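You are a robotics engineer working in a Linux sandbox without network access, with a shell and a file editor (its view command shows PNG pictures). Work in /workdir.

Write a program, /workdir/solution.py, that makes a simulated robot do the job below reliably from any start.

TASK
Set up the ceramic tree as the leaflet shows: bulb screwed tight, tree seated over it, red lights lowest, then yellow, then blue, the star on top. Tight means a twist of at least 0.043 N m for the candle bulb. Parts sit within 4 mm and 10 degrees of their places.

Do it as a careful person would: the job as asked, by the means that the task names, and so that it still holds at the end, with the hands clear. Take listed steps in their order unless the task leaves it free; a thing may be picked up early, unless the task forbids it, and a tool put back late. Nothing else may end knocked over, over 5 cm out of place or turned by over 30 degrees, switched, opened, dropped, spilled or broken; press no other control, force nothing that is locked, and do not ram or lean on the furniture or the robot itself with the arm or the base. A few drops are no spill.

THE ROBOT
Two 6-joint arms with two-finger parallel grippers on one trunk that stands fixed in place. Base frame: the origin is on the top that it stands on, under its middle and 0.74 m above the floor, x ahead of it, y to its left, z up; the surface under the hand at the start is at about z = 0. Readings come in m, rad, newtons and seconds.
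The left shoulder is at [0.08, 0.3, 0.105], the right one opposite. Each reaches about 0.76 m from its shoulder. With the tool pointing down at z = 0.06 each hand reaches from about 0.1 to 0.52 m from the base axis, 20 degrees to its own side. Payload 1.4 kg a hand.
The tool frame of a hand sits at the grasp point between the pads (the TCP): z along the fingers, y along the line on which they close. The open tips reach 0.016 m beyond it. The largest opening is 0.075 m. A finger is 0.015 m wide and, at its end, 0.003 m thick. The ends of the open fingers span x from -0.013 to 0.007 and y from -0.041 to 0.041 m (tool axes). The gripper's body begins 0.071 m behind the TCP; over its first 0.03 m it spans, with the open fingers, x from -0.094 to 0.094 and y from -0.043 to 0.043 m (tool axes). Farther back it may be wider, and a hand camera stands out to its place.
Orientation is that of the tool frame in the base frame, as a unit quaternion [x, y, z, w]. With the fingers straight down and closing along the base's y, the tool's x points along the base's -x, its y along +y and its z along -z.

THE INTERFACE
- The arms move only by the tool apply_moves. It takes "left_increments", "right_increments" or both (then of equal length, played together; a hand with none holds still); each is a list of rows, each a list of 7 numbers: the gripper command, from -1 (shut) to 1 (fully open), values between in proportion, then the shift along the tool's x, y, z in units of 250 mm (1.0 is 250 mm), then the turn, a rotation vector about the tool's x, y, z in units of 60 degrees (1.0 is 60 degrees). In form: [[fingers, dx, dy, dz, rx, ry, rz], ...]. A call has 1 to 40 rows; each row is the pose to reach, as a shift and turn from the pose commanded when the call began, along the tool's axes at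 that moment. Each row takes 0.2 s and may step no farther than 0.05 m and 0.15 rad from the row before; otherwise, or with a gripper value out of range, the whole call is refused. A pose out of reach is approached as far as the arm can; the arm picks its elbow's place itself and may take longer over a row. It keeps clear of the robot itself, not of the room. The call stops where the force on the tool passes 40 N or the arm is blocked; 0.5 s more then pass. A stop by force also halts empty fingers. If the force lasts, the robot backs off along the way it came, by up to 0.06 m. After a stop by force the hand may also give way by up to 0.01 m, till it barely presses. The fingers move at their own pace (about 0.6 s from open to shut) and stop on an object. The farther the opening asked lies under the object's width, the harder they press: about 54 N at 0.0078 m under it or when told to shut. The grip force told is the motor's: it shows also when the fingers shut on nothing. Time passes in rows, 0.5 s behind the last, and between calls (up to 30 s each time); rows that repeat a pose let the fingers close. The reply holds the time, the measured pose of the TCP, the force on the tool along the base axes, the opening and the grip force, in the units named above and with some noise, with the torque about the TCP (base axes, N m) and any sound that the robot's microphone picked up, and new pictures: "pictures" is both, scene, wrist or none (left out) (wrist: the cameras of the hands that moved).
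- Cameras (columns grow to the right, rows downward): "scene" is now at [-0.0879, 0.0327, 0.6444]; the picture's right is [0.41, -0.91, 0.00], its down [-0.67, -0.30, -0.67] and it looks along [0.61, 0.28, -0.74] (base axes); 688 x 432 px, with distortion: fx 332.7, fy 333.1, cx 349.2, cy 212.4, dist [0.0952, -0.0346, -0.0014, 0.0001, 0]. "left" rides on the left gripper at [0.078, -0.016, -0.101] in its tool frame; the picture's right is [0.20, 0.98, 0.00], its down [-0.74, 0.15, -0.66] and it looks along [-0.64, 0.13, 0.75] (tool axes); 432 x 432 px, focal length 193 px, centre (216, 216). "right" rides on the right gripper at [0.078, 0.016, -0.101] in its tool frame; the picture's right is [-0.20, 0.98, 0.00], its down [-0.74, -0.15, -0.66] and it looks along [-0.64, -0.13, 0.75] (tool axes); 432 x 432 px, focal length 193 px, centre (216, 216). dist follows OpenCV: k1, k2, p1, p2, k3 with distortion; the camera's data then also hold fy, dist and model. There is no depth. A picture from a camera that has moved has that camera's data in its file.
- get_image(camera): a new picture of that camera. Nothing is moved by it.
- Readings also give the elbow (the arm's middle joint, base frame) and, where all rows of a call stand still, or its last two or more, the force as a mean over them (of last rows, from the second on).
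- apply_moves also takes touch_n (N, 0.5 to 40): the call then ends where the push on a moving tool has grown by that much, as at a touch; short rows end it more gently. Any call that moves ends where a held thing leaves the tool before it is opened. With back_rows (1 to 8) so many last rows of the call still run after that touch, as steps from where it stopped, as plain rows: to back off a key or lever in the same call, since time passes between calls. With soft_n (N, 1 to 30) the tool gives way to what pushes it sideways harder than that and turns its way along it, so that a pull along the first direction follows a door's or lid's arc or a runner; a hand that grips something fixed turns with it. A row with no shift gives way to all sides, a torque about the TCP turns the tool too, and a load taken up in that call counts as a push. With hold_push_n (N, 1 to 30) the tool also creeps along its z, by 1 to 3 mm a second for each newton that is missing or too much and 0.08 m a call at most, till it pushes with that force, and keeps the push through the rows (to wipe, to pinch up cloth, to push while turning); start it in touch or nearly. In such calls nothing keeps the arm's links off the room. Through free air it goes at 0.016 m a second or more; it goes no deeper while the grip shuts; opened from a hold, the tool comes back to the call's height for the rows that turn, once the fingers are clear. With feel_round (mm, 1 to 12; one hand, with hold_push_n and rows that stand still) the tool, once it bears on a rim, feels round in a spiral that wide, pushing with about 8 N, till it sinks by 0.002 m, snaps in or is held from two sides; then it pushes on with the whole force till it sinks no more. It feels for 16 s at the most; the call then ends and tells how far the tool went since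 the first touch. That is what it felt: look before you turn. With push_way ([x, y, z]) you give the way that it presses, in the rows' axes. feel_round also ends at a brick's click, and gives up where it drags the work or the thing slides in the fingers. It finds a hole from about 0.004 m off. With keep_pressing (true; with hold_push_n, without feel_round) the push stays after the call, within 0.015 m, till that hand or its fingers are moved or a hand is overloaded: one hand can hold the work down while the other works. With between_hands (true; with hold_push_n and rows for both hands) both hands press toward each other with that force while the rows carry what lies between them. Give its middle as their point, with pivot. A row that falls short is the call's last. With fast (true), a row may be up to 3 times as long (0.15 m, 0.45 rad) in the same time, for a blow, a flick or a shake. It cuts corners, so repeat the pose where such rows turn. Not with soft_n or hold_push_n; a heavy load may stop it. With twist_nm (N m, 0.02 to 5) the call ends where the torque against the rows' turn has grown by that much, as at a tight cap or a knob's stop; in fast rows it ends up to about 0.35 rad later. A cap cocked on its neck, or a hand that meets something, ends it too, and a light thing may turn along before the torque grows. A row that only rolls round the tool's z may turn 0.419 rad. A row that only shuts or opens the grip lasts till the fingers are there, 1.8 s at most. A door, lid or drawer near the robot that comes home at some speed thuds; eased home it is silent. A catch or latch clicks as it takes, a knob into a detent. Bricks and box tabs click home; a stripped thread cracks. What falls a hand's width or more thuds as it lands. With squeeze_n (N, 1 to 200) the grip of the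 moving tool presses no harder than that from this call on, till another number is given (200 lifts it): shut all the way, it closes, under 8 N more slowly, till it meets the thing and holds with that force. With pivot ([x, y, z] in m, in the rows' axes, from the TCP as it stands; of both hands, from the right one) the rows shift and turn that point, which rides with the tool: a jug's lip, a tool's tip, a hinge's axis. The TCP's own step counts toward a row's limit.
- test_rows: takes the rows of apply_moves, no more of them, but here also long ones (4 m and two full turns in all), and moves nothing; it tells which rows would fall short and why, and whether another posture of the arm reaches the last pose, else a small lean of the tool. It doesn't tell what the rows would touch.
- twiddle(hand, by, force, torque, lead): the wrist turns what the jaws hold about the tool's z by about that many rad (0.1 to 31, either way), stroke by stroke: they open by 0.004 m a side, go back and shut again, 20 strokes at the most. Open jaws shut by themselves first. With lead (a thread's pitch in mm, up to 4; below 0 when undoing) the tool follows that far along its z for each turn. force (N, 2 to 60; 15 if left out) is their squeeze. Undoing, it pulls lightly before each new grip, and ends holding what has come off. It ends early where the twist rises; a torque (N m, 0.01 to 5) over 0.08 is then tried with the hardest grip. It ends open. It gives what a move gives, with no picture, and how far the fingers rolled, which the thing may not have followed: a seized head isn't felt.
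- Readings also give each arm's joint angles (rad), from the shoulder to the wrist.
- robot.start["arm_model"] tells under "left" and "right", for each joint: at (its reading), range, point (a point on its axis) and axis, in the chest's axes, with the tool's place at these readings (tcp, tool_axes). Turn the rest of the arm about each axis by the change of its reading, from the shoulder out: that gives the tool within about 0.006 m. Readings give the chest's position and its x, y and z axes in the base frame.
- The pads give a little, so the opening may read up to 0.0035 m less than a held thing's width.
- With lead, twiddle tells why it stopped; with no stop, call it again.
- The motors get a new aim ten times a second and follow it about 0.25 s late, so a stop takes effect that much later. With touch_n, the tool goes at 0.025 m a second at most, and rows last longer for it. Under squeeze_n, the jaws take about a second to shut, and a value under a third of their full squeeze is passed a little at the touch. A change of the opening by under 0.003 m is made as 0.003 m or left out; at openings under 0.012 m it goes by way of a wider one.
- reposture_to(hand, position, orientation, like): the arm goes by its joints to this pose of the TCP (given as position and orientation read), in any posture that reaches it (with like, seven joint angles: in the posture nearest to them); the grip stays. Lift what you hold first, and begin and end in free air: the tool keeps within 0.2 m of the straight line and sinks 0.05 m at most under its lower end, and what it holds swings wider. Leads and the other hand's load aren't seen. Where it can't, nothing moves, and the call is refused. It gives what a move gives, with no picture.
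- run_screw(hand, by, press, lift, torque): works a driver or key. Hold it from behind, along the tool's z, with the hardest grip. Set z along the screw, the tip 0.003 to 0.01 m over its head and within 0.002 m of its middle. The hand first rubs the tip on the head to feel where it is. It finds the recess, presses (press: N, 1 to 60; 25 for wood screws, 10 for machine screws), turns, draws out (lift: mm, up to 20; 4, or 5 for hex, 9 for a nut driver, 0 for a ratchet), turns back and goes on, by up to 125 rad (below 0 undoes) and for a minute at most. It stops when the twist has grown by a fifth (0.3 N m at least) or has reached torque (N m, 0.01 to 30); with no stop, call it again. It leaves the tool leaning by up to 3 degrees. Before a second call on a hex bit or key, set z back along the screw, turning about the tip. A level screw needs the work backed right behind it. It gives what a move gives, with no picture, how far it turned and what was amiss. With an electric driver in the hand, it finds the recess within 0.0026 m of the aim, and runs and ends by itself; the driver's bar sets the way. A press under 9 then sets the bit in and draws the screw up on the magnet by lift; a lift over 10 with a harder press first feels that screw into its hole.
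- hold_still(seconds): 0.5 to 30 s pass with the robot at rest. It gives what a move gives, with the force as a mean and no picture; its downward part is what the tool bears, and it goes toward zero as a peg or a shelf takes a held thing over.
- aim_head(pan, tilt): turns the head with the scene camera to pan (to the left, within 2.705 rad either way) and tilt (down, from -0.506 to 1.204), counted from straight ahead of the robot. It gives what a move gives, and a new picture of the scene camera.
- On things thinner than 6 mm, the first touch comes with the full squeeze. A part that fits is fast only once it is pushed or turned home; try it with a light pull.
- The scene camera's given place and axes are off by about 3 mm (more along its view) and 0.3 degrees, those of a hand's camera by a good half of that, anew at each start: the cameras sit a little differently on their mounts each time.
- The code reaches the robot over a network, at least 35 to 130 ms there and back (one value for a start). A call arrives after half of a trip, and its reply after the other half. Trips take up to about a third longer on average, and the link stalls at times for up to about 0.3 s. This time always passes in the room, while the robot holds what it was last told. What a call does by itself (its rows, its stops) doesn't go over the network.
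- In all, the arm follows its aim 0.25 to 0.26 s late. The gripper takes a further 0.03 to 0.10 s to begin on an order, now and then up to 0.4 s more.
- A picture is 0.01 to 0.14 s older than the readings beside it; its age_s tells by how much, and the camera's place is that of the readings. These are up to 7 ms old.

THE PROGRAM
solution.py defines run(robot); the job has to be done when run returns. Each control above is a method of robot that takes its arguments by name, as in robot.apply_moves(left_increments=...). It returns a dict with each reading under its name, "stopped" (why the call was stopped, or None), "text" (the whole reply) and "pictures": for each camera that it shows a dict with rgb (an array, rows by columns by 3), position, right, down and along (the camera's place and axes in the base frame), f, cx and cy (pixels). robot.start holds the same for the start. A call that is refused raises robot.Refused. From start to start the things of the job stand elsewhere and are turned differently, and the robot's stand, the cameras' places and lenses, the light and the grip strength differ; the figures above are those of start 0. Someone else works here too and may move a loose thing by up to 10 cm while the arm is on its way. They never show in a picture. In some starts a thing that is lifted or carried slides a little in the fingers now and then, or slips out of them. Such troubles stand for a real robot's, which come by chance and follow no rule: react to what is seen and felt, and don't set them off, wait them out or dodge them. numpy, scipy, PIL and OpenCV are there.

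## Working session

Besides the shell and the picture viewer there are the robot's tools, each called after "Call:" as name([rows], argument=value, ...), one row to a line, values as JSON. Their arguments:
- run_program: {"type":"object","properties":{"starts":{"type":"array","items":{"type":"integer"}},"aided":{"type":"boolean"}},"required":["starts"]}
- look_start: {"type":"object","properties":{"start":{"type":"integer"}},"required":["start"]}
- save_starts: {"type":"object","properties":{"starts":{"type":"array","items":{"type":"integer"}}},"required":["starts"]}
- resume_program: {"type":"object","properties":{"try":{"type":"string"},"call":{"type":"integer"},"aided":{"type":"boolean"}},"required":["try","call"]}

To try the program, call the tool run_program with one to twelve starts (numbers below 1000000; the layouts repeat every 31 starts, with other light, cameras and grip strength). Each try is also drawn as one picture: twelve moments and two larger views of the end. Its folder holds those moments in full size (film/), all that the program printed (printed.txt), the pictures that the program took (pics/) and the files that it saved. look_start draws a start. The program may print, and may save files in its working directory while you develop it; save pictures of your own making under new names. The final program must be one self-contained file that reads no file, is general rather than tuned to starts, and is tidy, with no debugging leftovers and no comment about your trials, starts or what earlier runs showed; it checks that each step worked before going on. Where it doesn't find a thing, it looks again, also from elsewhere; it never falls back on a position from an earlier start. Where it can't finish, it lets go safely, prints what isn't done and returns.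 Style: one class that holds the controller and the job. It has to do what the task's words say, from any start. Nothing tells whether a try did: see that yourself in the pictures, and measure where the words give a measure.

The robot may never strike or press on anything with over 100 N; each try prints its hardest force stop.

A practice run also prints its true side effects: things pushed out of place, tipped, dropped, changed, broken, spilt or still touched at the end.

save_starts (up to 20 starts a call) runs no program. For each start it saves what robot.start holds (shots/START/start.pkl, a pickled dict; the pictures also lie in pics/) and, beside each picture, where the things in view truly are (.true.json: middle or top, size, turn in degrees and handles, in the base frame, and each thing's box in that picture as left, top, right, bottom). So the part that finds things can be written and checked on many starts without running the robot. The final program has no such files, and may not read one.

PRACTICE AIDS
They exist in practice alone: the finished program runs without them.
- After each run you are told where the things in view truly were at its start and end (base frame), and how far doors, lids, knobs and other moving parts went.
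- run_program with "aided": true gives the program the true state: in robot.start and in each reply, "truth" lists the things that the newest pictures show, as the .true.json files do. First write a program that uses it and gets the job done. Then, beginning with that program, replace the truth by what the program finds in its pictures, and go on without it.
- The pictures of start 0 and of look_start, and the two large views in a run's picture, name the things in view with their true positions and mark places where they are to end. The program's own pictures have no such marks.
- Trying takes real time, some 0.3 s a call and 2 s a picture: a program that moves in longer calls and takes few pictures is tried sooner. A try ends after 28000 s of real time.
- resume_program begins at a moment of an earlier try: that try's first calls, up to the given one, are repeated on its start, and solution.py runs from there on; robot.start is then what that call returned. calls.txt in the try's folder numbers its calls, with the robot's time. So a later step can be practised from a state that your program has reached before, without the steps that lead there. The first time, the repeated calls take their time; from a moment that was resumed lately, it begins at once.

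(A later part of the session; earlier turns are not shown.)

```bash
cd /workdir; cat src/g_job.py; cat dev/wrap.py
```

```text
    # ------------------------------------------------------------ the steps

    def room(self, points, name):
        """How far the foot or the tree would stay from all else, standing at these points."""
        pillars = self.pillars([name, *self.riders(name)])
        gaps = np.linalg.norm(points[..., None, :2] - pillars[:, :2], axis=-1) - pillars[:, 3]
        radius = 0.068 if name == 'foot' else 0.08
        return np.minimum(gaps.min(-1), TABLE_LEFT + 0.02 - points[..., 1]) - radius

    def fetch_foot(self):
        """Slides the foot by its socket to where the hand can work all round it."""
        start = self.spot('foot')
        spots = start + np.mgrid[-20:6, -10:31, :1].reshape(3, -1).T * 0.01
        spots = spots[self.room(spots, 'foot') > 0.02]
        costs = [abs(reach_of(p) - 0.47) + 0.1 * level_distance(p, start) for p in spots]
        least = min(self.room(start, 'foot') - 2 * MM, 0.008)
        routes = ([(start + goal) / 2 + bend * np.cross(unit(goal - start + 1e-9), UP), goal]
                  for goal in spots[np.argsort(costs)] for bend in (0, 0.02, -0.02, 0.04, 0.06))
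        route = next((route for route in routes if self.room(
            np.linspace([start, route[0]], route, 10), 'foot').min() > least), None)
        if route and reach_of(route[-1]) < reach_of(start) - 0.015:
            rating, grasp = self.choose(start + 0.058 * UP, (48, 42, 36, 30), 0.045, ['foot'])
            if rating < 0:
                raise RuntimeError('the hand cannot get at the foot')
            self.close_in('foot', grasp, 0.045)
            self.shut('foot', 0.021, 200)
            self.drag('foot', route)
        if reach_of(self.spot('foot')) > 0.56:
            raise RuntimeError('the foot is still too far away')

    def fetch_tree(self):
        """Slides the tree by one of its upper cups to where its neck is within reach."""
        for _ in range(4):
            start = self.spot('tree')
            if reach_of(start) < 0.695:
                return
            options = []
            balls, pillars = hand_balls(0.032), self.pillars(['tree'])
            for cup, turn, pitch, slant in itertools.product(
                    CUPS[BLUE], (-20, -10, 0, 10, 20), (20, 14, 8, 2, -4), (0, -25, 25, -50)):
                out = self.place('tree')[:3, :3] @ unit(cup[:3, 3] * [1, 1, 0])
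                azimuth = outward(start) + turn * DEG
                askew = abs(wrap(bearing(-out) - azimuth))
                grasp = aim(start + 0.046 * out + 0.105 * UP - 0.007 * heading(azimuth), azimuth,
                            pitch * DEG)
                if askew > 50 * DEG or self.rate(grasp, balls, pillars) < 0:
                    continue
                back = -heading(outward(start) + slant * DEG)
                for shift in np.arange(0.02, 0.2, 0.02)[:, None] * back:
                    rating = self.rate(shifted(grasp, shift), balls, pillars)
                    if rating < 3 or self.room(start + shift, 'tree') < 0.005:
                        break
                    options.append((max(reach_of(start + shift), 0.68) / MM + 20 * askew - pitch / 2
                                    + 0.2 * abs(turn + slant), grasp, start + shift))
                    if reach_of(start + shift) < 0.68:
                        break
            if not options:
                break
            _, grasp, goal = min(options, key=lambda option: option[0])
            self.close_in('tree', grasp, 0.032)
            self.shut('tree', 0.015, 200)
            self.drag('tree', [goal])
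        raise RuntimeError('the tree is still too far away')

    def pick(self, name, grasp, opening, width, squeeze):
        """Draws a part out of the board."""
        self.close_in('board', grasp, opening)
        self.shut(name, width, squeeze)
        self.loosen(name, spread(0.3, 0.3, 0.3, 2, 2, 2))
        self.look('board', name)
        self.attach(name, 'tool')
        self.loosen(name, self.in_grip(name, spread(0.3, 0.2, 0.3, 1, 1, 1)))
        self.glide(shifted(self.place('tool'), 0.02 * UP), 0.003)
        self.glide(shifted(self.place('tool'), 0.04 * UP))
        self.check_grip(name, width)
        self.look('board', name)

    def holding(self, name, like, point):
        """The tool's pose, much like the given one, that holds a thing upright at a point."""
        T = upright(like @ self.local[name])
        return pose(T[:3, :3], point) @ inv(self.local[name])

    def insert(self, name, host, seat, depth, like):
        """Lowers the held part into a hole of its host, until its tip is near the seat."""
        def goal(height):
            return self.holding(name, like, (self.place(host) @ seat)[:3, 3] + height * UP)

        def offset():
            return self.spot(name) - (self.place(host) @ seat)[:3, 3]

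        def look():
            self.loosen(name, self.in_grip(name, spread(0.1, 0.05, 0.1, 0.2, 0.3, 0.2)))
            self.look(host, name)

        self.travel(self.joints_for(goal(depth + 0.022)))
        for height, tolerance in ((22, 4), (9, 1.5), (3, 0.8)):
            for _ in range(3):
                self.settle(goal(depth + height * MM), 0.6 * tolerance * MM)
                look()
                if np.linalg.norm(offset()[:2]) < tolerance * MM:
                    break
        along = heading(bearing(like[:3, 2]))
        for nudge in (0, 2, -2, 4, -4):
            if nudge:
                self.settle(shifted(goal(depth + 3 * MM), nudge * MM * along), 0.6 * MM)
            self.free_bias = self.bias
            self.glide(shifted(goal(-2 * MM), nudge * MM * along), 2 * MM, free=False)
            look()
            if offset()[2] < depth - 7 * MM and np.linalg.norm(offset()[:2]) < 6 * MM:
                return
            self.glide(shifted(self.place('tool'), (depth + 5 * MM - offset()[2]) * UP), 3 * MM)
        raise RuntimeError(f'the {name} does not go in')

    def plan_screwing(self):
        """The pitch at which the hand swings farthest about the bulb, and that swing's ends."""
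        point = self.spot('foot') + 0.076 * UP
        return max(((pitch, *self.span(point, pitch * DEG, 0.036, ['foot', 'bulb']))
                    for pitch in (58, 54, 50, 46)),
                   key=lambda plan: (plan[2] - plan[1]) / DEG + 3 * plan[0])

    def set_bulb(self):
        """Takes the bulb from the board and sets it into the socket."""
        pitch, _, high = self.plan_screwing()
        if self.parent['bulb'] == 'board':
            _, grasp = self.choose(self.spot('bulb') + 0.032 * UP, [pitch], 0.038, ['bulb'])
            self.pick('bulb', grasp, 0.038, 0.021, 15)
        mouth = shifted(BULB_SEAT, 0.003 * UP)
        self.insert('bulb', 'foot', mouth, 0.0114, aim(UP, high - 15 * DEG, pitch * DEG))
        self.assume('bulb', 'foot', shifted(BULB_SEAT, BULB_THREAD * UP), IN_HOLE)

    def screw_bulb(self):
        """Swings the hand round the bulb, stroke by stroke, until the light grip slips on it."""
        pitch, low, high = self.plan_screwing()

        def grasp(azimuth, push=0.0):
            return aim(self.spot('bulb') + (0.032 - push) * UP, azimuth, pitch * DEG)

        twists = []
        for _ in range(30):
            if self.opening:
                self.settle(grasp(high), MM)
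                self.loosen('bulb', spread(0, 0, 1, 0, 0, 0))
                self.look('foot', 'bulb')
                down = self.local['bulb'][2, 3] < BULB_SEAT[2, 3] + 2 * MM
                if down and len(twists) > 1 and min(twists[-2:]) > 0.09:
                    return self.back_off(0.06)
                self.settle(grasp(high), MM)
                self.shut('bulb', 0.021, 10)
            felt = []
            for azimuth in np.linspace(bearing(self.place('tool')[:3, 2]), low, 5)[1:]:
                self.glide(grasp(azimuth, 2 * MM), free=False)
                felt.append(self.reply['left_torque'][2])
            twists.append(np.mean(felt))
            self.let_go(0.036)
            self.loosen('foot', spread(1, 1, 0, 0, 0, 2))
        raise RuntimeError('the bulb does not get tight')

    def seat_tree(self):
        """Lifts the tree by its neck and lowers it over the bulb, square with the foot."""
        self.fetch_tree()
        start, end = self.spot('tree'), self.spot('foot')
        turn = wrap(yaw_of(self.place('foot')) - yaw_of(self.place('tree')), 90 * DEG)
        balls, pillars = hand_balls(0.045), self.pillars(['tree'])
        options = []
        for pitch, side in itertools.product((20, 15, 10), range(-30, 31, 5)):
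            azimuth = outward(start) + side * DEG
            poses = [aim(start + (end - start) * part + (0.174 + height) * UP,
                         azimuth + turn * part, pitch * DEG)
                     for part, height in ((0, 0), (0.3, 0.11), (1, 0.11))]
            rating = min(self.rate(T, balls, pillars, 0.02) for T in poses)
            options.append((rating + 0.2 * pitch - 0.05 * abs(side), poses[0]))
        grasp = max(options, key=lambda option: option[0])[1]
        self.close_in('tree', grasp, 0.045)
        self.shut('tree', 0.022, 200)
        self.attach('tree', 'tool')
        self.load = TREE_WEIGHT * UP
        self.follow([self.q] * 8, free=False)

        def goal(part, height):
            tree, foot = self.place('tree'), self.place('foot')
            yaw = yaw_of(foot) - turn * (1 - part)
            yaw = yaw_of(tree) + wrap(yaw - yaw_of(tree), 90 * DEG)
            point = start + (foot[:3, 3] - start) * part + height * UP
            return pose(rz(yaw), point) @ inv(self.local['tree'])

        def look():
            self.check_grip('tree', 0.022)
            self.loosen('tree', self.in_grip('tree', spread(0.5, 0.2, 0.5, 0.5, 2, 0.5)))
            self.look('tree')
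            view = self.picture('scene')
            self.see(view, 'foot')
            self.see(view, 'tree')

        self.loosen('play', spread(2, 1, 2, 0.5, 0.5, 0.5))
        for part, height in ((0, 0.02), (0.1, 0.06), (0.3, 0.11), (0.65, 0.11), (1, 0.11),
                             (1, 0.105), (1, 0.07), (1, 0.05), (1, 0.045)):
            self.settle(goal(part, height), (1 if part == 1 else 4) * MM)
            look()
        self.glide(goal(1, 0.022), 3 * MM, free=False)
        self.load = np.zeros(3)
        self.glide(goal(1, 0.022), 3 * MM, free=False)
        look()
        self.let_go(0.05)
        self.attach('tree', None)
        self.loosen('tree', spread(2, 2, 3, 1, 1, 2))
        self.loosen('foot', spread(2, 2, 0, 0, 0, 2))
        self.back_off()
        self.look('tree')
        self.travel(PARKED)
        view = self.picture('scene')
        self.see(view, 'foot')
        self.see(view, 'tree')
        self.attach('foot', 'tree')

    def turn_tree(self, angle):
        """Turns the tree, with its foot, on the table by one swing of the hand about its neck."""
        neck = self.spot('tree') + 0.176 * UP
        first, last = self.span(neck, 25 * DEG, 0.045, ['tree'])[::1 if angle > 0 else -1]
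        self.close_in('tree', aim(neck, first, 25 * DEG), 0.045, (0.05, 0))
        self.shut('tree', 0.022, 200)
        start, neck = yaw_of(self.place('tree')), self.spot('tool')
        for azimuth in np.linspace(first, last, 5)[1:]:
            self.glide(aim(neck, azimuth, 25 * DEG))
            self.local['tree'] = self.local['tree'] @ pose(rz(0.15 * (last - first)))
            self.loosen('tree', spread(3, 3, 0.3, 0.5, 0.5, 6))
            self.look('tree')
            if abs(wrap(yaw_of(self.place('tree')) - start)) > abs(angle) - 8 * DEG:
                break
        self.let_go(0.045)
        self.back_off()
        self.stand('tree')

    def free_cups(self, colour):
        taken = [self.seats.get(name) for name in PARTS[colour]]
        return [i for i in range(4) if i not in taken]

    def plan_light(self, colour):
        """The light, grasp, cup and hand's pose there that leave the hand the most room."""
        plans = []
        waiting = [name for name in PARTS[colour] if self.parent[name] == 'board']
        for pitch in (54, 50, 46):
            places = [(*self.choose(apply(self.place('tree'), CUPS[colour][i][:3, 3]) + 0.029 * UP,
                                    [pitch], 0.018, short=0.002), i) for i in self.free_cups(colour)]
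            picks = [(*self.choose(self.spot(name) + 0.028 * UP, [pitch], 0.024, [name], 0.002), name)
                     for name in waiting]
            (one, like, cup), (two, grasp, name) = (max(options, key=lambda option: option[0])
                                                    for options in (places, picks))
            plans.append((min(one, two), name, grasp, cup, like))
        return max(plans, key=lambda plan: plan[0])

    def set_light(self, colour):
        for _ in range(6):
            rating, name, grasp, cup, like = self.plan_light(colour)
            if rating > 0:
                break
            tree = self.place('tree')
            angles = np.array([wrap(bearing(-tree[:3, :3] @ CUPS[colour][i][:3, 3])
                                    - outward(tree[:3, 3])) for i in self.free_cups(colour)])
            limit = (55 if colour == RED else 80) * DEG
            self.turn_tree(min((-side * ((side * angles % (2 * math.pi)).max() - limit)
                                for side in (-1, 1)), key=abs))
        else:
            raise RuntimeError('no empty cup comes within reach')
        self.pick(name, grasp, 0.024, 0.0115, 35)
        self.insert(name, 'tree', CUPS[colour][cup], CUP_DEPTH * MM, like)
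        self.leave(name, CUPS[colour][cup], 0.018)
        self.seats[name] = cup

    def leave(self, name, seat, opening):
        """Lets a part drop home in the tree, and sees that it has."""
        yaw = yaw_of(inv(self.place('tree')) @ self.place(name))
        self.let_go(opening)
        self.assume(name, 'tree', seat @ pose(rz(yaw)), spread(0.4, 0.4, 2, 2.5, 2.5, 4))
        self.back_off(0.035)
        self.look('tree', name)
        if self.local[name][2, 3] > seat[2, 3] + 3 * MM:
            raise RuntimeError(f'the {name} has not dropped home')

    def set_star(self):
        """Takes the star by its faces and sets it on top, in line with two yellow lights."""
        middle, top = self.spot('star') + 0.036 * UP, self.spot('tree') + 0.213 * UP
        face = wrap(yaw_of(self.place('star')) - outward(middle), math.pi) / DEG
        line = wrap(yaw_of(self.place('tree')) - outward(top), math.pi / 2) / DEG
        plans = []
        for pitch, askew in itertools.product((42, 38, 34, 30), range(-30, 31, 10)):
            one, grasp = self.choose(middle, [pitch], 0.04, ['star'], turns=[face + askew])
            two, like = self.choose(top, [pitch], 0.02, turns=[line])
            plans.append((min(one, two) - 0.1 * abs(askew), grasp, like))
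        _, grasp, like = max(plans, key=lambda plan: plan[0])
        self.pick('star', grasp, 0.04, 0.007, 35)
        self.insert('star', 'tree', STAR_SEAT, NECK_TOP * MM - STAR_SEAT[2, 3], like)
        self.leave('star', STAR_SEAT, 0.02)

    def work(self):
        self.find_camera()
        self.survey()
        for step in (self.fetch_foot, self.fetch_tree, self.set_bulb, self.screw_bulb,
                     self.seat_tree):
            step()
        for colour in CUPS:
            while self.free_cups(colour):
                self.set_light(colour)
        self.set_star()
        self.travel(PARKED)


def run(robot):
    TreeJob(robot).work()


# ================= development wrapper =================
import pickle, traceback, base64, zlib, time
TRUE_NAME={'foot':'tree foot','tree':'glazed tree','bulb':'candle bulb','star':'tree star','board':'peg light board'}
class Dev(TreeJob):
    def __init__(s,robot):
        s._log=[]; s._n=0; s._lines=[]; s._snaps={}; s._pics=0; s._sights=[]; s._brief=[]
        super().__init__(robot)
    def note(s,*a,brief=False):
        line='%d '%s._n+' '.join(str(x) for x in a); s._lines.append(line)
        if brief: s._brief.append(line)
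    def state(s): return pickle.dumps({k:v for k,v in vars(s).items() if k[0]!='_' and k not in('robot','reply')})
    def call(s,control,**k):
        s._n+=1
        super().call(control,**k)
        r={a:b for a,b in s.reply.items() if not a.startswith(('right','chest')) and a not in('pictures','text')}
        extra=[l for l in s.reply['text'].split('\n') if l and not l.startswith(('left','right','chest','head','time','truth'))]
        if extra and control!='get_image' and control!='aim_head': s.note('TEXT',extra,brief=True)
        r['pictures']={c:{**p,'rgb':cv2.imencode('.jpg',np.ascontiguousarray(p['rgb'][...,::-1]),[cv2.IMWRITE_JPEG_QUALITY,96,cv2.IMWRITE_JPEG_SAMPLING_FACTOR,cv2.IMWRITE_JPEG_SAMPLING_FACTOR_444])[1]} for c,p in s.reply.get('pictures',{}).items()}
        s._pics+=len(r['pictures'])
        r['q']=s.q
        if r['pictures']:
            d=pickle.loads(s.state()); d['doubt']=d['doubt'].astype(np.float32); r['state']=zlib.compress(pickle.dumps(d),1)
        s._log.append((control,{a:b for a,b in k.items() if a!='left_increments'},r))
    def follow(s,path,free=True):
        q0=s.q; super().follow(path,free); s._log[-1][2].update(goal=path[-1],command=s.command,free=free)
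        s.note('  move',len(path),'by',np.round((forward(path[-1])-forward(q0))[:3,3]*1000,1),'err',np.round((forward(path[-1])-forward(s.q))[:3,3]*1000,1),'bias',np.round(s.bias*1000).astype(int),'' if free else s.reply['left_torque'])
    def true(s,name):
        T=s.place(name); m=MESHES[KIND[name]].points; c=apply(T,[0,0,{'tree':0.0935,'foot':0.027,'board':0.008,'bulb':0.025,'star':0.029}.get(name,0.0165)])
        ts=[t for t in s.reply.get('truth',[]) if t['name']==TRUE_NAME.get(name,'peg light')]
        if not ts: return None
        t=min(ts,key=lambda t:np.linalg.norm(t['centre']-c))
        return np.round((c-t['centre'])*1000,1),round(wrap(yaw_of(T)/DEG-t['yaw'],90)),round(tilt_of(T)/DEG,1),t['tilt']
    def sight(s,view,name,slack=0):
        f=super().sight(view,name,slack)
        if not f: s.note(' sight',view.camera,name,'none')
        elif not f.good: s.note(' sight',view.camera,name,'BAD sh %.2f n %d sur %.1f'%(f.share,f.count,f.surprise),'slack'*bool(np.any(slack)),np.round(f.change/np.repeat([MM,DEG],3),1))
        return f
    def believe(s,f):
        super().believe(f)
        if hasattr(f,'share'): s.note(' saw',f.name,'sh %.2f n %d sur %.1f'%(f.share,f.count,f.surprise),'SLACK'*bool(np.any(f.slack)),np.round(f.change/np.repeat([MM,DEG],3),1),'at',np.round(s.spot(f.name)*1000,1),'err',*(s.true(f.name) or ()))
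def traced(name):
    def f(s,*a,**k):
        if name in STEPS: s._snaps[s._n]=s.state()
        s.note('>',name,*[x for x in a if isinstance(x,(str,int))],'t=%.0f'%s.reply['time'])
        try: return getattr(TreeJob,name)(s,*a,**k)
        except RuntimeError as e:
            if not hasattr(e,'told'): e.told=1; s.note('SETBACK',name,e,brief=True)
            raise
    setattr(Dev,name,f)
STEPS=[n for n in 'fetch_foot fetch_tree set_bulb screw_bulb seat_tree set_light turn_tree set_star recover inspect'.split() if hasattr(TreeJob,n)]
for _n in STEPS+[n for n in 'survey close_in shut let_go drag pick insert travel'.split() if hasattr(TreeJob,n)]: traced(_n)
def run(robot):
    np.set_printoptions(precision=2,suppress=True,linewidth=200)
    s=Dev(robot); t0=time.process_time()
    try:
        if STATE: vars(s).update(pickle.loads(zlib.decompress(base64.b64decode(STATE)))); s._n=FIRST; s.read(robot.start)
        exec(SCRIPT,{**globals(),"s":s})
    except Exception: s.note(traceback.format_exc()[-700:],brief=True)
    pickle.dump(dict(log=s._log,snaps=s._snaps,first=FIRST),open('log.pkl','wb')); open('trace.txt','w').write('\n'.join(s._lines)+'\n')
    print('\n'.join(l[:300 if i<len(s._brief)-1 else 800] for i,l in enumerate(s._brief))[-1200:]); print('calls',s._n,'pics',s._pics,'cpu %.0f'%(time.process_time()-t0))
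```

```bash
cd /workdir; cat dev/all.py dev/base.py dev/ov.py dev/ins.py dev/mont.py dev/lm.py; ls runs; cat dev/mock.py
```

```text
import sys,pickle,json,os,glob,time,zlib,subprocess
exec(open('/workdir/dev/shape.py').read())
subprocess.run(['/workdir/build.py','lib'])
exec(compile(open('/workdir/my/final.py').read(),'/workdir/my/final.py','exec'))
def shot(s):
    r=pickle.load(open(f'/workdir/shots/{s}/start.pkl','rb')); t=json.load(open(f'/workdir/shots/{s}/pics/000_scene.true.json'))
    r['truth']=[v for v in t.values() if isinstance(v,list) and v and isinstance(v[0],dict)][0]; return r
_logs={}
def runlog(run):
    if run not in _logs: _logs[run]=pickle.load(open(glob.glob(f'/workdir/runs/{run}')[0]+'/log.pkl','rb'))
    return _logs[run]
def reply(run,n):
    L=runlog(run); r=dict(L['log'][n-1-L['first']][2])
    r['pictures']={c:{**p,'rgb':cv2.imdecode(p['rgb'],1)[...,::-1].copy()} for c,p in r['pictures'].items()}; return r
def moment(run,n):
    """job and view as they were when picture n came"""
    r=reply(run,n); j=TreeJob(SimpleNamespace(start=r)); vars(j).update(pickle.loads(zlib.decompress(r['state']))); j.doubt=j.doubt.astype(float)
    return j,j.picture(list(r['pictures'])[0])
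import numpy as np, cv2, math, pickle
from scipy.spatial.transform import Rotation as Rot

def unit(v):
    v = np.asarray(v, float); return v / np.linalg.norm(v)
def rot(v):
    return cv2.Rodrigues(np.asarray(v, float).reshape(3, 1))[0]
def rotvec(R):
    return Rot.from_matrix(R).as_rotvec()
def pose(R=np.eye(3), p=(0, 0, 0)):
    T = np.eye(4); T[:3, :3] = R; T[:3, 3] = p; return T
def inv(T):
    return pose(T[:3, :3].T, -T[:3, :3].T @ T[:3, 3])
def apply(T, p):
    return np.asarray(p, float) @ T[:3, :3].T + T[:3, 3]
def wrap(a):
    return (a + np.pi) % (2 * np.pi) - np.pi
def ortho(R):
    u, _, vt = np.linalg.svd(R); return u @ vt
def rx(a): c,s=math.cos(a),math.sin(a); return np.array([[1,0,0],[0,c,-s],[0,s,c]])
def ry(a): c,s=math.cos(a),math.sin(a); return np.array([[c,0,s],[0,1,0],[-s,0,c]])
def rz(a): c,s=math.cos(a),math.sin(a); return np.array([[c,-s,0],[s,c,0],[0,0,1]])
def cam_pose(p):
    return pose(ortho(np.array([p['right'], p['down'], p['along']]).T), p['position'])
def tool_pose(r, side='left'):
    return pose(Rot.from_quat(r[side + '_orientation']).as_matrix(), r[side + '_position'])
def joints(r): return np.array(r['left_joint angles'])[[0,1,3,4,5,6]]
BASE=np.array([0.06,0.3,0.105]); R0=ry(np.pi/2)
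LIM=np.array([[-2.58309, 3.01942], [-1.53589, 2.05949], [0.03491, 3.05433], [-1.53589, 1.53589], [0.03491, 3.10669], [-2.05949, 2.05949]])
L1=0.264; L2=math.hypot(0.245,0.06); B2=math.atan2(0.06,0.245)
def fk(q, pts=False):
    R=rz(-q[0]); p=[BASE+R@[0.02,0,0]]
    R=R@ry(q[1]); p.append(p[-1]+R@[0,0,L1])
    R=R@ry(q[2]-np.pi/2); p.append(p[-1]+R@[0.245,0,0.06])
    R=R@ry(q[3]); p.append(p[-1]+R@[0.074,0,0])
    R=R@rz(q[4]-np.pi/2)@rx(-q[5])@R0
    T=pose(R,p[-1]+R@[0.044,0,0.1663])
    return (T,np.array(p)) if pts else T
def ik(T, margin=0.02):
    R=T[:3,:3]; W=T[:3,3]-R@[0.044,0,0.1663]-BASE
    yaw=math.atan2(W[1],W[0]); R=rz(-yaw)@R
    a=math.asin(np.clip(R[1,2],-1,1)); ph=math.atan2(-R[2,2],R[0,2])
    M=rz(-a)@ry(-ph)@R@R0.T
    r=math.hypot(W[0],W[1])-0.02-0.074*math.cos(ph); z=W[2]+0.074*math.sin(ph)
    d=math.hypot(r,z); c=(d*d-L1*L1-L2*L2)/(2*L1*L2)
    if abs(c)>=1: return None
    e=math.acos(c)
    q2=math.atan2(r,z)-math.atan2(L2*math.sin(e),L1+L2*c)
    q3=e+B2
    q=np.array([-yaw,q2,q3,ph-q2-q3+np.pi/2,a+np.pi/2,-math.atan2(M[2,1],M[1,1])])
    if (q<LIM[:,0]+margin).any() or (q>LIM[:,1]-margin).any(): return None
    return q
CAM=pose(ortho(np.array([[0.2031,-0.7389,-0.6428],[0.9792,0.153,0.1335],[0,-0.6562,0.7544]])),[0.0777,-0.016,-0.1009])
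def look_poses(eye,at):
    z=unit(np.subtract(at,eye)); x0=unit(np.cross([0,0,1.],z)) if abs(z[2])<0.999 else np.array([0,1.,0])
    out=[]
    for a in np.radians(np.arange(-180,180,5)):
        x=rot(z*a)@x0
        T=pose(np.c_[x,np.cross(z,x),z],eye)@inv(CAM)
        q=ik(T,0.08)
        if q is not None and q[2]>0.5: out.append((abs(a),T,q))
    return sorted(out,key=lambda t:t[0])
class Bot:
    def __init__(s,robot):
        s.robot=robot; s.r=robot.start; s.g=1.0; s.log=[]
    def call(s,name,**k):
        s.r=getattr(s.robot,name)(**k); s.log.append((name,k,s.r)); return s.r
    def T(s): return tool_pose(s.r)
    def rows(s,Ts,ref=None):
        A=inv(s.T() if ref is None else ref); out=[]
        for T in Ts:
            D=A@T; out.append([s.g,*(D[:3,3]/0.25),*(rotvec(D[:3,:3])/(np.pi/3))])
        return [[float(v) for v in r] for r in out]
    def play(s,Ts,**k):
        ref=s.T()
        for i in range(0,len(Ts),40):
            last=i+40>=len(Ts)
            kk=dict(k)
            if not last: kk.pop('pictures',None)
            s.call('apply_moves',left_increments=s.rows(Ts[i:i+40],ref),**kk)
            ref=Ts[min(i+39,len(Ts)-1)]
            if s.r['stopped']: print('STOP',s.r['stopped']); break
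        return s.r
    def line(s,T,step=0.03,turn=0.1,**k):
        A=s.T(); v=rotvec(A[:3,:3].T@T[:3,:3]); d=T[:3,3]-A[:3,3]
        n=max(1,int(np.ceil(max(np.linalg.norm(d)/step,np.linalg.norm(v)/turn))))
        return s.play([pose(A[:3,:3]@rot(v*i/n),A[:3,3]+d*i/n) for i in range(1,n+1)],**k)
    def goq(s,q,**k):
        q0=ik(s.T(),-0.1); n=2
        while True:
            Ts=[fk(q0+(q-q0)*i/n) for i in range(n+1)]
            if all(np.linalg.norm(a[:3,3]-b[:3,3])<0.04 and np.linalg.norm(rotvec(a[:3,:3].T@b[:3,:3]))<0.13 for a,b in zip(Ts,Ts[1:])): break
            n+=2
        return s.play(Ts[1:],**k)
    def save(s): pickle.dump([('start',{},s.robot.start)]+s.log,open('log.pkl','wb'))
# ov.py run cols size n:name[:full] ...
exec(open('/workdir/dev/all.py').read())
run,cols,size=sys.argv[1],int(sys.argv[2]),int(sys.argv[3]); ims=[]
for a in sys.argv[4:]:
    n,*rest=a.split(':'); j,v=moment(run,int(n))
    if not rest: im=(255*(v.rgb[...,::-1].clip(0,255)/255)**0.8).astype(np.uint8); txt=a
    else:
        for name in rest[0].replace('_',' ').split(','):
            f=j.sight(v,name); own=[name]+[p for p in j.riders(name) if p in HOLES]; m=j.mesh(own,name); cv=j.cover(v,own)
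            T=f.pose if f and 'e' not in rest[1:] else inv(j.place(v.camera))@j.place(name)
            if f and f.good: j.believe(f)
        box=(0,0)+v.rgb.shape[1::-1] if 'f' in rest[1:] else None
        l=outline(v,m,T,cv); ext=max(np.ptp(l.uv,axis=0))+20 if box is None else max(box)
        im=draw(v,m,T,cv,sc=size/ext,box=box); txt=a+(' %.2f'%f.share if f else '')
    if v.camera=='left': im=im[::-1,::-1] if j.place('left')[2,1]>0 else im
    im=np.ascontiguousarray(im); cv2.putText(im,txt,(3,14),0,0.5,(0,255,255),1); ims.append(im)
mont(ims,cols,size)
# relative error (belief - truth) of the part against the tree during insertions
import sys,re,numpy as np
for run in sys.argv[1:]:
    tree=None; on=False
    for l in open(f'/workdir/runs/{run}/trace.txt'):
        v=[np.array(x.split(),float) for x in re.findall(r'\[([-\d. ]+)\]',l)]
        if '> insert' in l and 'bulb' not in l: on=True; print('\n'+l.strip())
        elif re.search('> (set_|turn|recover)',l): on=False
        if 'turn_tree' in l or 'SETBACK' in l or 'TEXT' in l or 'NOTE' in l: print(l.strip()[:200])
        if on and 'saw tree' in l: tree=v
        elif on and ' saw ' in l: print(' ',l.split()[0],re.search(r'sh.*?\[',l).group()[:-1],'z',v[1][2],'relerr',(v[2]-tree[2]).round(1) if len(v)>2 and len(tree)>2 else '',*l.split()[-2:])
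        elif on and 'sight' in l: print(l.strip())
import sys,cv2,numpy as np
# mont.py out cols scale file[:x0,y0,x1,y1][@rot] ...
out,cols,sc=sys.argv[1],int(sys.argv[2]),float(sys.argv[3]); ims=[]
for a in sys.argv[4:]:
    r=0
    if '@' in a: a,r=a.split('@'); r=float(r)
    f,*c=a.split(':'); im=cv2.imread(f)
    if c: x0,y0,x1,y1=map(int,c[0].split(',')); im=im[y0:y1,x0:x1]
    im=cv2.resize(im,None,fx=sc,fy=sc,interpolation=cv2.INTER_CUBIC if sc>1 else cv2.INTER_AREA)
    if r: im=cv2.warpAffine(im,cv2.getRotationMatrix2D((im.shape[1]/2,im.shape[0]/2),r,1),im.shape[1::-1])
    cv2.putText(im,f.split('/')[-1][:-4],(3,14),0,0.5,(0,255,255),1); ims.append(im)
h=max(i.shape[0] for i in ims); w=max(i.shape[1] for i in ims); rows=-(-len(ims)//cols)
g=np.zeros((rows*h,cols*w,3),np.uint8)
for k,i in enumerate(ims): g[k//cols*h:k//cols*h+i.shape[0],k%cols*w:k%cols*w+i.shape[1]]=i
cv2.imwrite(out,g,[cv2.IMWRITE_JPEG_QUALITY,92])
import sys,cv2,pickle,numpy as np
# lm.py run cols scale crop idx[s] ...   (hand pictures turned upright)
run,cols,sc=sys.argv[1],int(sys.argv[2]),float(sys.argv[3]); x0,y0,x1,y1=map(int,sys.argv[4].split(','))
L=pickle.load(open(run+'/log.pkl','rb')); ims=[]
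for a in sys.argv[5:]:
    cam='scene' if a.endswith('s') else 'left'
    im=L[int(a.rstrip('s'))][2]['pictures'][cam]['rgb']
    if im.ndim==1: im=cv2.imdecode(im,1)
    im=im[y0:y1,x0:x1,::-1]
    if cam=='left': im=im[::-1,::-1]
    im=cv2.resize(im,None,fx=sc,fy=sc,interpolation=cv2.INTER_CUBIC if sc>1 else cv2.INTER_AREA)
    im=(255*(im/255)**0.8).astype(np.uint8)
    cv2.putText(im,a,(3,14),0,0.5,(0,255,255),1); ims.append(im)
h=max(i.shape[0] for i in ims); w=max(i.shape[1] for i in ims); rows=-(-len(ims)//cols)
g=np.zeros((rows*h,cols*w,3),np.uint8)
for k,i in enumerate(ims): g[k//cols*h:k//cols*h+i.shape[0],k%cols*w:k%cols*w+i.shape[1]]=i
cv2.imwrite('my/m.jpg',g,[cv2.IMWRITE_JPEG_QUALITY,92])
003_start8
004_start8
005_start8
006_start11
006_start8
007_start8
008_start8
009_start8
010_start8
011_start8
012_start8
013_start8
014_start8
015_start8
016_start8
017_start8
exec(open('/workdir/dev/all.py').read())
def layout(s):
    r=shot(s); st=truth(r,'tree star'); b=truth(r,'candle bulb'); y=bearing(st[:3,3]-b[:3,3])-math.pi/2
    return r,{'board':pose(rz(y),(st[:3,3]-rz(y)@[0.08,0.035,0])*[1,1,0]),'foot':truth(r,'tree foot'),'tree':truth(r,'glazed tree')}
class Mock(TreeJob):
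    def __init__(s,start,jig=None):
        r,L=layout(start); super().__init__(SimpleNamespace(start=r)); s.width=0; s.out=[]; s.n=0; s.pics=0; s.strokes=0
        if jig: jig(L)
        for k,T in L.items(): s.assume(k,None,T,ON_TABLE)
        for p,h in HOLES.items(): s.assume(p,'board',h,IN_HOLE)
    def follow(s,path,free=True):
        s.q=s.command=path[-1]; s.n+=1
    def drive(s,c,**k): s.reply['left_grip_width']=s.opening or s.width; s.n+=1
    def shut(s,name,width,sq):
        s.width=width; super().shut(name,width,sq); T=s.place('tool')
        if name=='bulb' and s.parent[name]=='foot':
            s.strokes+=1; s.local['bulb']=BULB_SEAT; s.reply['left_torque']=[0,0,0.2*(s.strokes>2)]
        elif name in('foot','tree'): s.out.append('%s(az%d,p%d)'%(name,(bearing(T[:3,2])-outward(T[:3,3]))/DEG,-math.asin(T[2,2])/DEG))
    def drag(s,name,route):
        a=s.spot(name); super().drag(name,route); s.out.append('r%.3f>%.3f'%(reach_of(a),reach_of(s.spot(name))))
    def picture(s,camera): s.pics+=1; return SimpleNamespace(camera=camera)
    def see(s,view,name): return True
    def call(s,*a,**k): pass
    def find_camera(s): pass
    def plan_screwing(s):
        p=super().plan_screwing(); s.out.append('screw%d:%d'%(p[0],(p[2]-p[1])/DEG)); return p
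    def plan_light(s,c):
        p=super().plan_light(c); s.out.append('%s%.0f/%d'%(p[1][0],p[0],round(-math.asin(p[2][2,2])/DEG)) if p[0]>0 else ''); return p
    def turn_tree(s,a):
        y=yaw_of(s.place('tree')); super().turn_tree(a); s.out[-1]='T%d'%(wrap(yaw_of(s.place('tree'))-y)/DEG)
    def pick(s,name,g,*a):
        if name=='star': s.out.append('star%d,%d'%(wrap(bearing(g[:3,2])-yaw_of(s.place('star')),math.pi)/DEG,-math.asin(g[2,2])/DEG))
        super().pick(name,g,*a)
if __name__=='__main__':
    for st in map(int,sys.argv[1:]) if len(sys.argv)>1 else [i for i in range(31) if i!=26]:
        m=Mock(st); t=time.time()
        try: m.work()
        except RuntimeError as e: m.out.append('FAIL '+str(e))
        print(st,*m.out[7:],m.n,m.pics,'%.0fs'%(time.time()-t))
```

```bash
cd /workdir; cat dev/shape.py; cat dev/f3.py; ls -la my | head -40
```

```text
import sys,pickle,json,os
for f in ('a_geom','b_mesh','d_vision'): exec(open(f'/workdir/src/{f}.py').read())
np.set_printoptions(precision=2,suppress=True,linewidth=170)
def tree_mesh(P):
    ms=[]
    for k in range(4):
        R,z,Rt,ph,amp,w,h,lift=P['tier%d'%k]
        fr=np.array([-0.5,-w/200,0,w/200]); a=((np.arange(16)[:,None]+fr)*22.5+ph).ravel()*DEG
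        dip=np.tile(1-np.cos(fr*np.pi),16)
        H=44 if k<3 else P['neck'][1]-z
        ring=lambda r,zz:np.c_[(r*(1-amp/100*dip))[:,None]*np.c_[np.cos(a),np.sin(a)],zz+0*a]
        col=np.full((3,64),GREEN); col[1]=np.tile([GREEN,WHITE,WHITE,GREEN],16)
        ms.append(loft([ring(R*0.5,z+3),ring(R,z+lift*dip),ring(R-P['in'][k],z+h+lift*dip),ring(Rt,z+H)],col))
    r,z,top=P['neck']
    ms.append(lathe([(r,z-2),(r,top-0.7),(r-0.7,top),(0,top)],GREEN,24))
    r,h,rb,hb=P['cup']; cup=lathe([(0,-hb),(rb,-hb),(r,-h),(r,-0.7),(r-0.7,0),(0,0)],GREEN)
    for k in range(3):
        R,z,ph=P['cup%d'%k]
        for j in range(4): ms.append(placed(cup,pose(p=(heading((ph+90*j)*DEG)*R+UP*z)*MM)))
    return joined(ms)
TREE={'tier0':[68,0,47,0,7,38,6,3],'tier1':[54.5,42,33.5,0,7,38,6,3],'tier2':[41,84,20,0,7,38,6,3],'tier3':[27,126,11,0,7,38,5,3],'in':[2,2,2,2],'neck':[11,156,187],'cup':[7.7,11,3,16],'cup0':[75,24,45],'cup1':[61.5,66,0],'cup2':[48,108,45]}
def finger_mesh(w):
    h=w*500
    rings=[[[xi,h+g,z],[5.8,h+g,z],[5.8,h+t,z],[xi*0.6,h+0.7*t+0.3*g,z]] for z,g,t,xi in [(-49,3.2,23.06,-63.1),(-11.4,0.7,7.45,-29),(15,0,2.66,-6.3)]]
    c=np.mean(rings[-1],0); rings.append(c+(np.array(rings[-1])-c)*0.01)
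    return joined([loft(rings,DARK),loft(np.array(rings)[:,::-1]*[1,-1,1],DARK)])
def hand_cover(view,X,w,k=7):
    m=joined([finger_mesh(w),block(-60,8,w*500+3,w*500+26,-80,-45,DARK),block(-60,8,-w*500-26,-w*500-3,-80,-45,DARK),block(-90,14,-38,38,-170,-68,DARK)])
    d=render(view,placed(m,inv(X)))[0]
    return cv2.erode(d,np.ones((k,k)))
def mount(s):
    r=pickle.load(open(f'/workdir/shots/{s}/start.pkl','rb')); v=make_view(r['pictures']['left']); X=inv(tool_pose(r))@v.told
    return inv(fit(v,finger_mesh(r['left_grip_width']),inv(X),spread(1.5,1.5,1.7,.2,.2,.2),reaches=(8,4,2,2)).pose)
def truth(r,name,near=None):
    t=[t for t in r.get('truth',[]) if t['name']==name]
    if not t: return None
    t=t[0] if near is None else min(t,key=lambda t:np.linalg.norm(np.subtract(t['centre'],near)))
    return pose(rz(t['yaw']*DEG),t['centre'][:2]+[t['foot_top_z'][0]])
def draw(view,mesh,T,cover,sc=3,box=None,reach=2):
    l=outline(view,mesh,T,cover); f,t=find_edges(view,l,reach)
    if box is None:
        lo=np.maximum(l.uv.min(0).astype(int)-10,0); hi=l.uv.max(0).astype(int)+10
    else: lo,hi=np.array(box[:2]),np.array(box[2:])
    im=cv2.resize((255*(view.rgb[lo[1]:hi[1],lo[0]:hi[0],::-1].clip(0,255)/255)**0.8).astype(np.uint8),None,fx=sc,fy=sc,interpolation=cv2.INTER_CUBIC)
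    ok=(t>0.3)&(np.linalg.norm(f-l.uv,axis=1)<0.8)
    for p,o in zip(l.uv,ok):
        x,y=((p-lo+0.5)*sc-0.5).astype(int)
        if x>=0 and y>=0: im[y:y+2,x:x+2]=(255,255,0) if o else (255,0,255)
    return im
def mont(ims,cols,size=None,out='/workdir/my/m.jpg'):
    if size: ims=[cv2.resize(i,None,fx=size/max(i.shape),fy=size/max(i.shape),interpolation=cv2.INTER_AREA) for i in ims]
    h=max(i.shape[0] for i in ims); w=max(i.shape[1] for i in ims); rows=-(-len(ims)//cols)
    g=np.zeros((rows*h,cols*w,3),np.uint8)
    for k,i in enumerate(ims): g[k//cols*h:k//cols*h+i.shape[0],k%cols*w:k%cols*w+i.shape[1]]=i
    cv2.imwrite(out,g,[cv2.IMWRITE_JPEG_QUALITY,92])
def adjust(P,build,obs,reaches,sig=3.0,fixed=(),ret=False):
    """obs: dicts with view,T,T0,doubt,cover,arg; fits shape numbers and poses together"""
    keys=[(k,i) for k in P for i in range(len(P[k])) if k not in fixed and (k,i) not in fixed]
    P={k:[float(x) for x in v] for k,v in P.items()}
    for reach in reaches:
        cache={}
        def get(arg):
            if arg not in cache:
                m=build(P,*arg); D=[]
                for k,i in keys:
                    P[k][i]+=0.01; D.append((build(P,*arg).points-m.points)/0.01); P[k][i]-=0.01
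                cache[arg]=m,np.array(D) if keys else np.zeros((0,len(m.points),3))
            return cache[arg]
        H=np.eye(len(keys))/sig**2; g=np.zeros(len(keys)); back=[]; groups={}; sh=[]; allm=[]
        for o in obs:
            m,D=get(o.get('arg',())); v=o['view']; T=o['T']
            l=outline(v,m,T,o['cover'])
            if len(l.uv)<15: continue
            f,t=find_edges(v,l,reach); miss=((f-l.uv)*l.normal).sum(1)
            w=t/(1+(miss/max(reach/3,0.5))**2)
            A=edge_slopes(v,T,l.points,l.normal); e=m.edges[l.edge]
            B=np.einsum('kni,ni->nk',D[:,e[:,0]]*(1-l.part)[:,None]+D[:,e[:,1]]*l.part[:,None],A[:,:3])
            G=groups.setdefault(o.get('group',id(o)),[[],0,0,0]); G[0].append(o); G[1]=G[1]+A.T@(A*w[:,None]); G[2]=G[2]+A.T@(B*w[:,None]); G[3]=G[3]+A.T@(w*miss)
            H+=B.T@(B*w[:,None]); g+=B.T@(w*miss)
            o['share']=np.mean(np.minimum(2*t,1)*np.exp(-0.5*(miss/0.8)**2)); sh.append(o['share']); allm.append(miss[t>0.3])
        for os_,a,AB,Ag in groups.values():
            o=os_[0]; pr=np.linalg.inv(o['doubt']); AA=np.linalg.inv(a+pr); Ag=Ag+pr@between(o['T'],o['T0'])
            H-=AB.T@AA@AB; g-=AB.T@AA@Ag
            for o in os_: back.append((o,AA,AB,Ag))
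        d=np.linalg.solve(H,g) if keys else g
        for (k,i),x in zip(keys,d): P[k][i]+=x
        for o,AA,AB,Ag in back: o['T']=o['T']@twist(AA@(Ag-AB@d))
    print('share %.3f min %.2f med miss %.3f'%(np.mean(sh),np.min(sh),np.median(np.abs(np.concatenate(allm)))))
    return {k:[round(float(x),2) for x in v] for k,v in P.items()}
def tool_pose(r): return pose(Rotation.from_quat(r['left_orientation']).as_matrix(), r['left_position'])
def joints(r): return np.array(r['left_joint angles'])[[0,1,3,4,5,6]]
def log(run): return pickle.load(open(f'/workdir/runs/{run}/log.pkl','rb'))
XB=np.array([10.0,1.9,-6.2,19.7,-8.9,1.1])/1000; XO=np.array([-3.8,0.2,8.4,33.8,-23.5,-7.4])/1000; XM=np.array([-2.5,1.9,0.5,-1.0,2.9,7.3])/1000
def true8(r,view): q=joints(r); return twist(XB)@forward(q+XO)@twist(XM)@inv(forward(q))@view.told
exec(open('/workdir/dev/shape.py').read())
def foot_mesh(P):
    d=np.reshape(P['dome'],(-1,2)); b,b2,bz=P['boss']; r,top,ri=P['socket']
    return joined([lathe([(0,d[0,1]),*d,(0,d[-1,1])],WHITE,40),block(-b,b,-b2,b2,d[-1,1],bz,WHITE,True),lathe([(r,bz-.1),(r,top),(ri,top),(ri,top-10),(0,top-10)],DARK,24),lathe([(r+1,bz+.02),(r,bz+.03),(r-1,bz+.04)],[WHITE,DARK],24)])
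FOOT={'dome':[68,3,67,9,62,16,53,23,38,28],'boss':[21,21,39],'socket':[11,54,6]}
def peg_mesh(P,c=RED): return lathe([(0,0),*np.reshape(P['stem'],(-1,2)),*np.c_[P['r'],P['z']],(0,P['top'][0])],c,12)
PEG={'stem':[1,0,1.9,2,1.9,10.5],'r':[4,5.6,6,5.3,3.4],'z':[10.5,13.5,18,24,30],'top':[35]}
def bulb_mesh(P): return lathe([(0,0),*np.reshape(P['stem'],(-1,2)),*np.c_[P['r'],P['z']],(0,P['top'][0])],[BRASS]*3+[WHITE]*(len(P['r'])+1),16)
BULB={'stem':[2,0,5,2,5.5,13],'r':[10,11,9.8,6.8,2.2],'z':[19,26,35,43,49.5],'top':[50.5]}
def star_mesh(P):
    R,r,z,t,te=P['star']; a=np.arange(10)*np.pi/5+np.pi/2; rr=np.tile([R,r],5)
    ring=lambda s,y:np.c_[rr*s*np.cos(a),rr*s*np.sin(a),y+0*a]
    body=placed(loft([ring(.001,-t),ring(1,-te),ring(1,te),ring(.001,t)],ORANGE),pose(rx(np.pi/2),[0,0,z*MM]))
    return joined([body,lathe([(0,0),*np.reshape(P['stem'],(-1,2))],ORANGE,12)])
STAR={'star':[22,9.5,36,3.6,3.0],'stem':[1,0,1.9,2,1.9,10.5,5,10.5,5.8,13,3.5,20,3,28]}
def board_mesh(P): return block(*P['b'],0,P['h'][0],WOOD,True)
BOARD={'b':[-105,105,-60,60],'h':[16]}
def views():
    V=pickle.load(open('my/V.pkl','rb')); X={8:mount(8),11:mount(11)}; out=[]
    tr={8:log('006_start8')[1][2],11:log('006_start11')[1][2]}
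    for o in V:
        s=11 if '11' in o['run'] else 8; r=o['r']; v=make_view(r['pictures']['left'])
        out.append(dict(view=v,C=o['C'],cover=hand_cover(v,X[s],r['left_grip_width']),tr=tr[s],i=s*100+o['i']))
    return out

if __name__=='__main__':
    VS=views(); ims=[]; X=mount(8); out={}
    held=[]
    for run in ('007_start8','008_start8'):
        for i,(_,_,r) in enumerate(log(run)):
            if 'left' in (r.get('pictures') or {}) and i>1 and (run[2]=='7' or i<22):
                v=make_view(r['pictures']['left']); held.append(dict(view=v,C=true8(r,v),cover=hand_cover(v,X,r['left_grip_width'],5),tr=r,i=int(run[2])*1000+i,grip=r['left_finger_force']>3))
    for name,build,P in (('tree foot',foot_mesh,FOOT),('candle bulb',bulb_mesh,BULB),('tree star',star_mesh,STAR),('peg light',peg_mesh,PEG)):
        obs=[]
        for o in VS+held:
            ts=[t for t in o['tr']['truth'] if t['name']==name]
            for k,t in enumerate(ts):
                W=truth({'truth':[t]},name); up=W[2,3]>0.018
                if o['i']>2000 and not up and name!='tree foot': continue
                if o['i']>2000 and name=='tree foot' and (o['i']<8000 or o['grip'] and o['i']>8015): continue
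                arg=((RED+k//4 if len(ts)==12 else RED,) if name=='peg light' else ())
                T=inv(o['C'])@W; cover=o['cover']
                if not up and name!='tree foot': cover=np.minimum(cover,render(o['view'],placed(block(-30,30,-30,30,0,16.3,WOOD),inv(o['C'])@pose(p=W[:3,3]*[1,1,0])))[0])
                n=len(outline(o['view'],build(P,*arg),T,cover).uv)
                if n>(28 if arg else 50): obs.append(dict(view=o['view'],T=T,T0=T,doubt=spread(1.5,1.5,1.,4,4,3) if up else spread(1,1,1,.5,.5,.5)/2,cover=cover,arg=arg,n=n+up*100,i=o['i']))
        print(name,len(obs))
        adjust(P,build,obs,[7,5,3],fixed=list(P))
        P=adjust(P,build,obs,[4,3,3,2,2,2,2,2],sig=0.3); print(P); out[name]=P
        D=np.array([between(o['T0'],o['T']) for o in obs])*np.repeat([1000,57.3],3); print(D.mean(0),D.std(0))
        obs.sort(key=lambda o:-o['n']); print([(o['i'],round(o['share'],2)) for o in obs[:12]])
        for o in obs[0:10:2]: ims.append(draw(o['view'],build(P,*o['arg']),o['T'],o['cover'],sc=2 if 'foot' in name else 5)[::-1,::-1])
    mont(ims,5,330); pickle.dump(out,open('my/shapes.pkl','wb'))
total 51668
drwxr-xr-x 2 agent agent     4096 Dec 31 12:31 .
drwxr-xr-x 9 agent agent     4096 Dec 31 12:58 ..
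-rw-r--r-- 1 agent agent 49729420 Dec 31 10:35 V.pkl
-rw-r--r-- 1 agent agent    64670 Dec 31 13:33 final.py
-rw-r--r-- 1 agent agent   519835 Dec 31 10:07 grid0.jpg
-rw-r--r-- 1 agent agent   506212 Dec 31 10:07 grid1.jpg
-rw-r--r-- 1 agent agent   541632 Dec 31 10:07 grid2.jpg
-rw-r--r-- 1 agent agent   519155 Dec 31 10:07 grid3.jpg
-rw-r--r-- 1 agent agent   510246 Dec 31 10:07 grid4.jpg
-rw-r--r-- 1 agent agent   348746 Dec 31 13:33 m.jpg
-rw-r--r-- 1 agent agent   137278 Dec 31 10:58 m1.jpg
-rw-r--r-- 1 agent agent      814 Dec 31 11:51 shapes.pkl
-rw-r--r-- 1 agent agent      707 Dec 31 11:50 tree.pkl
```

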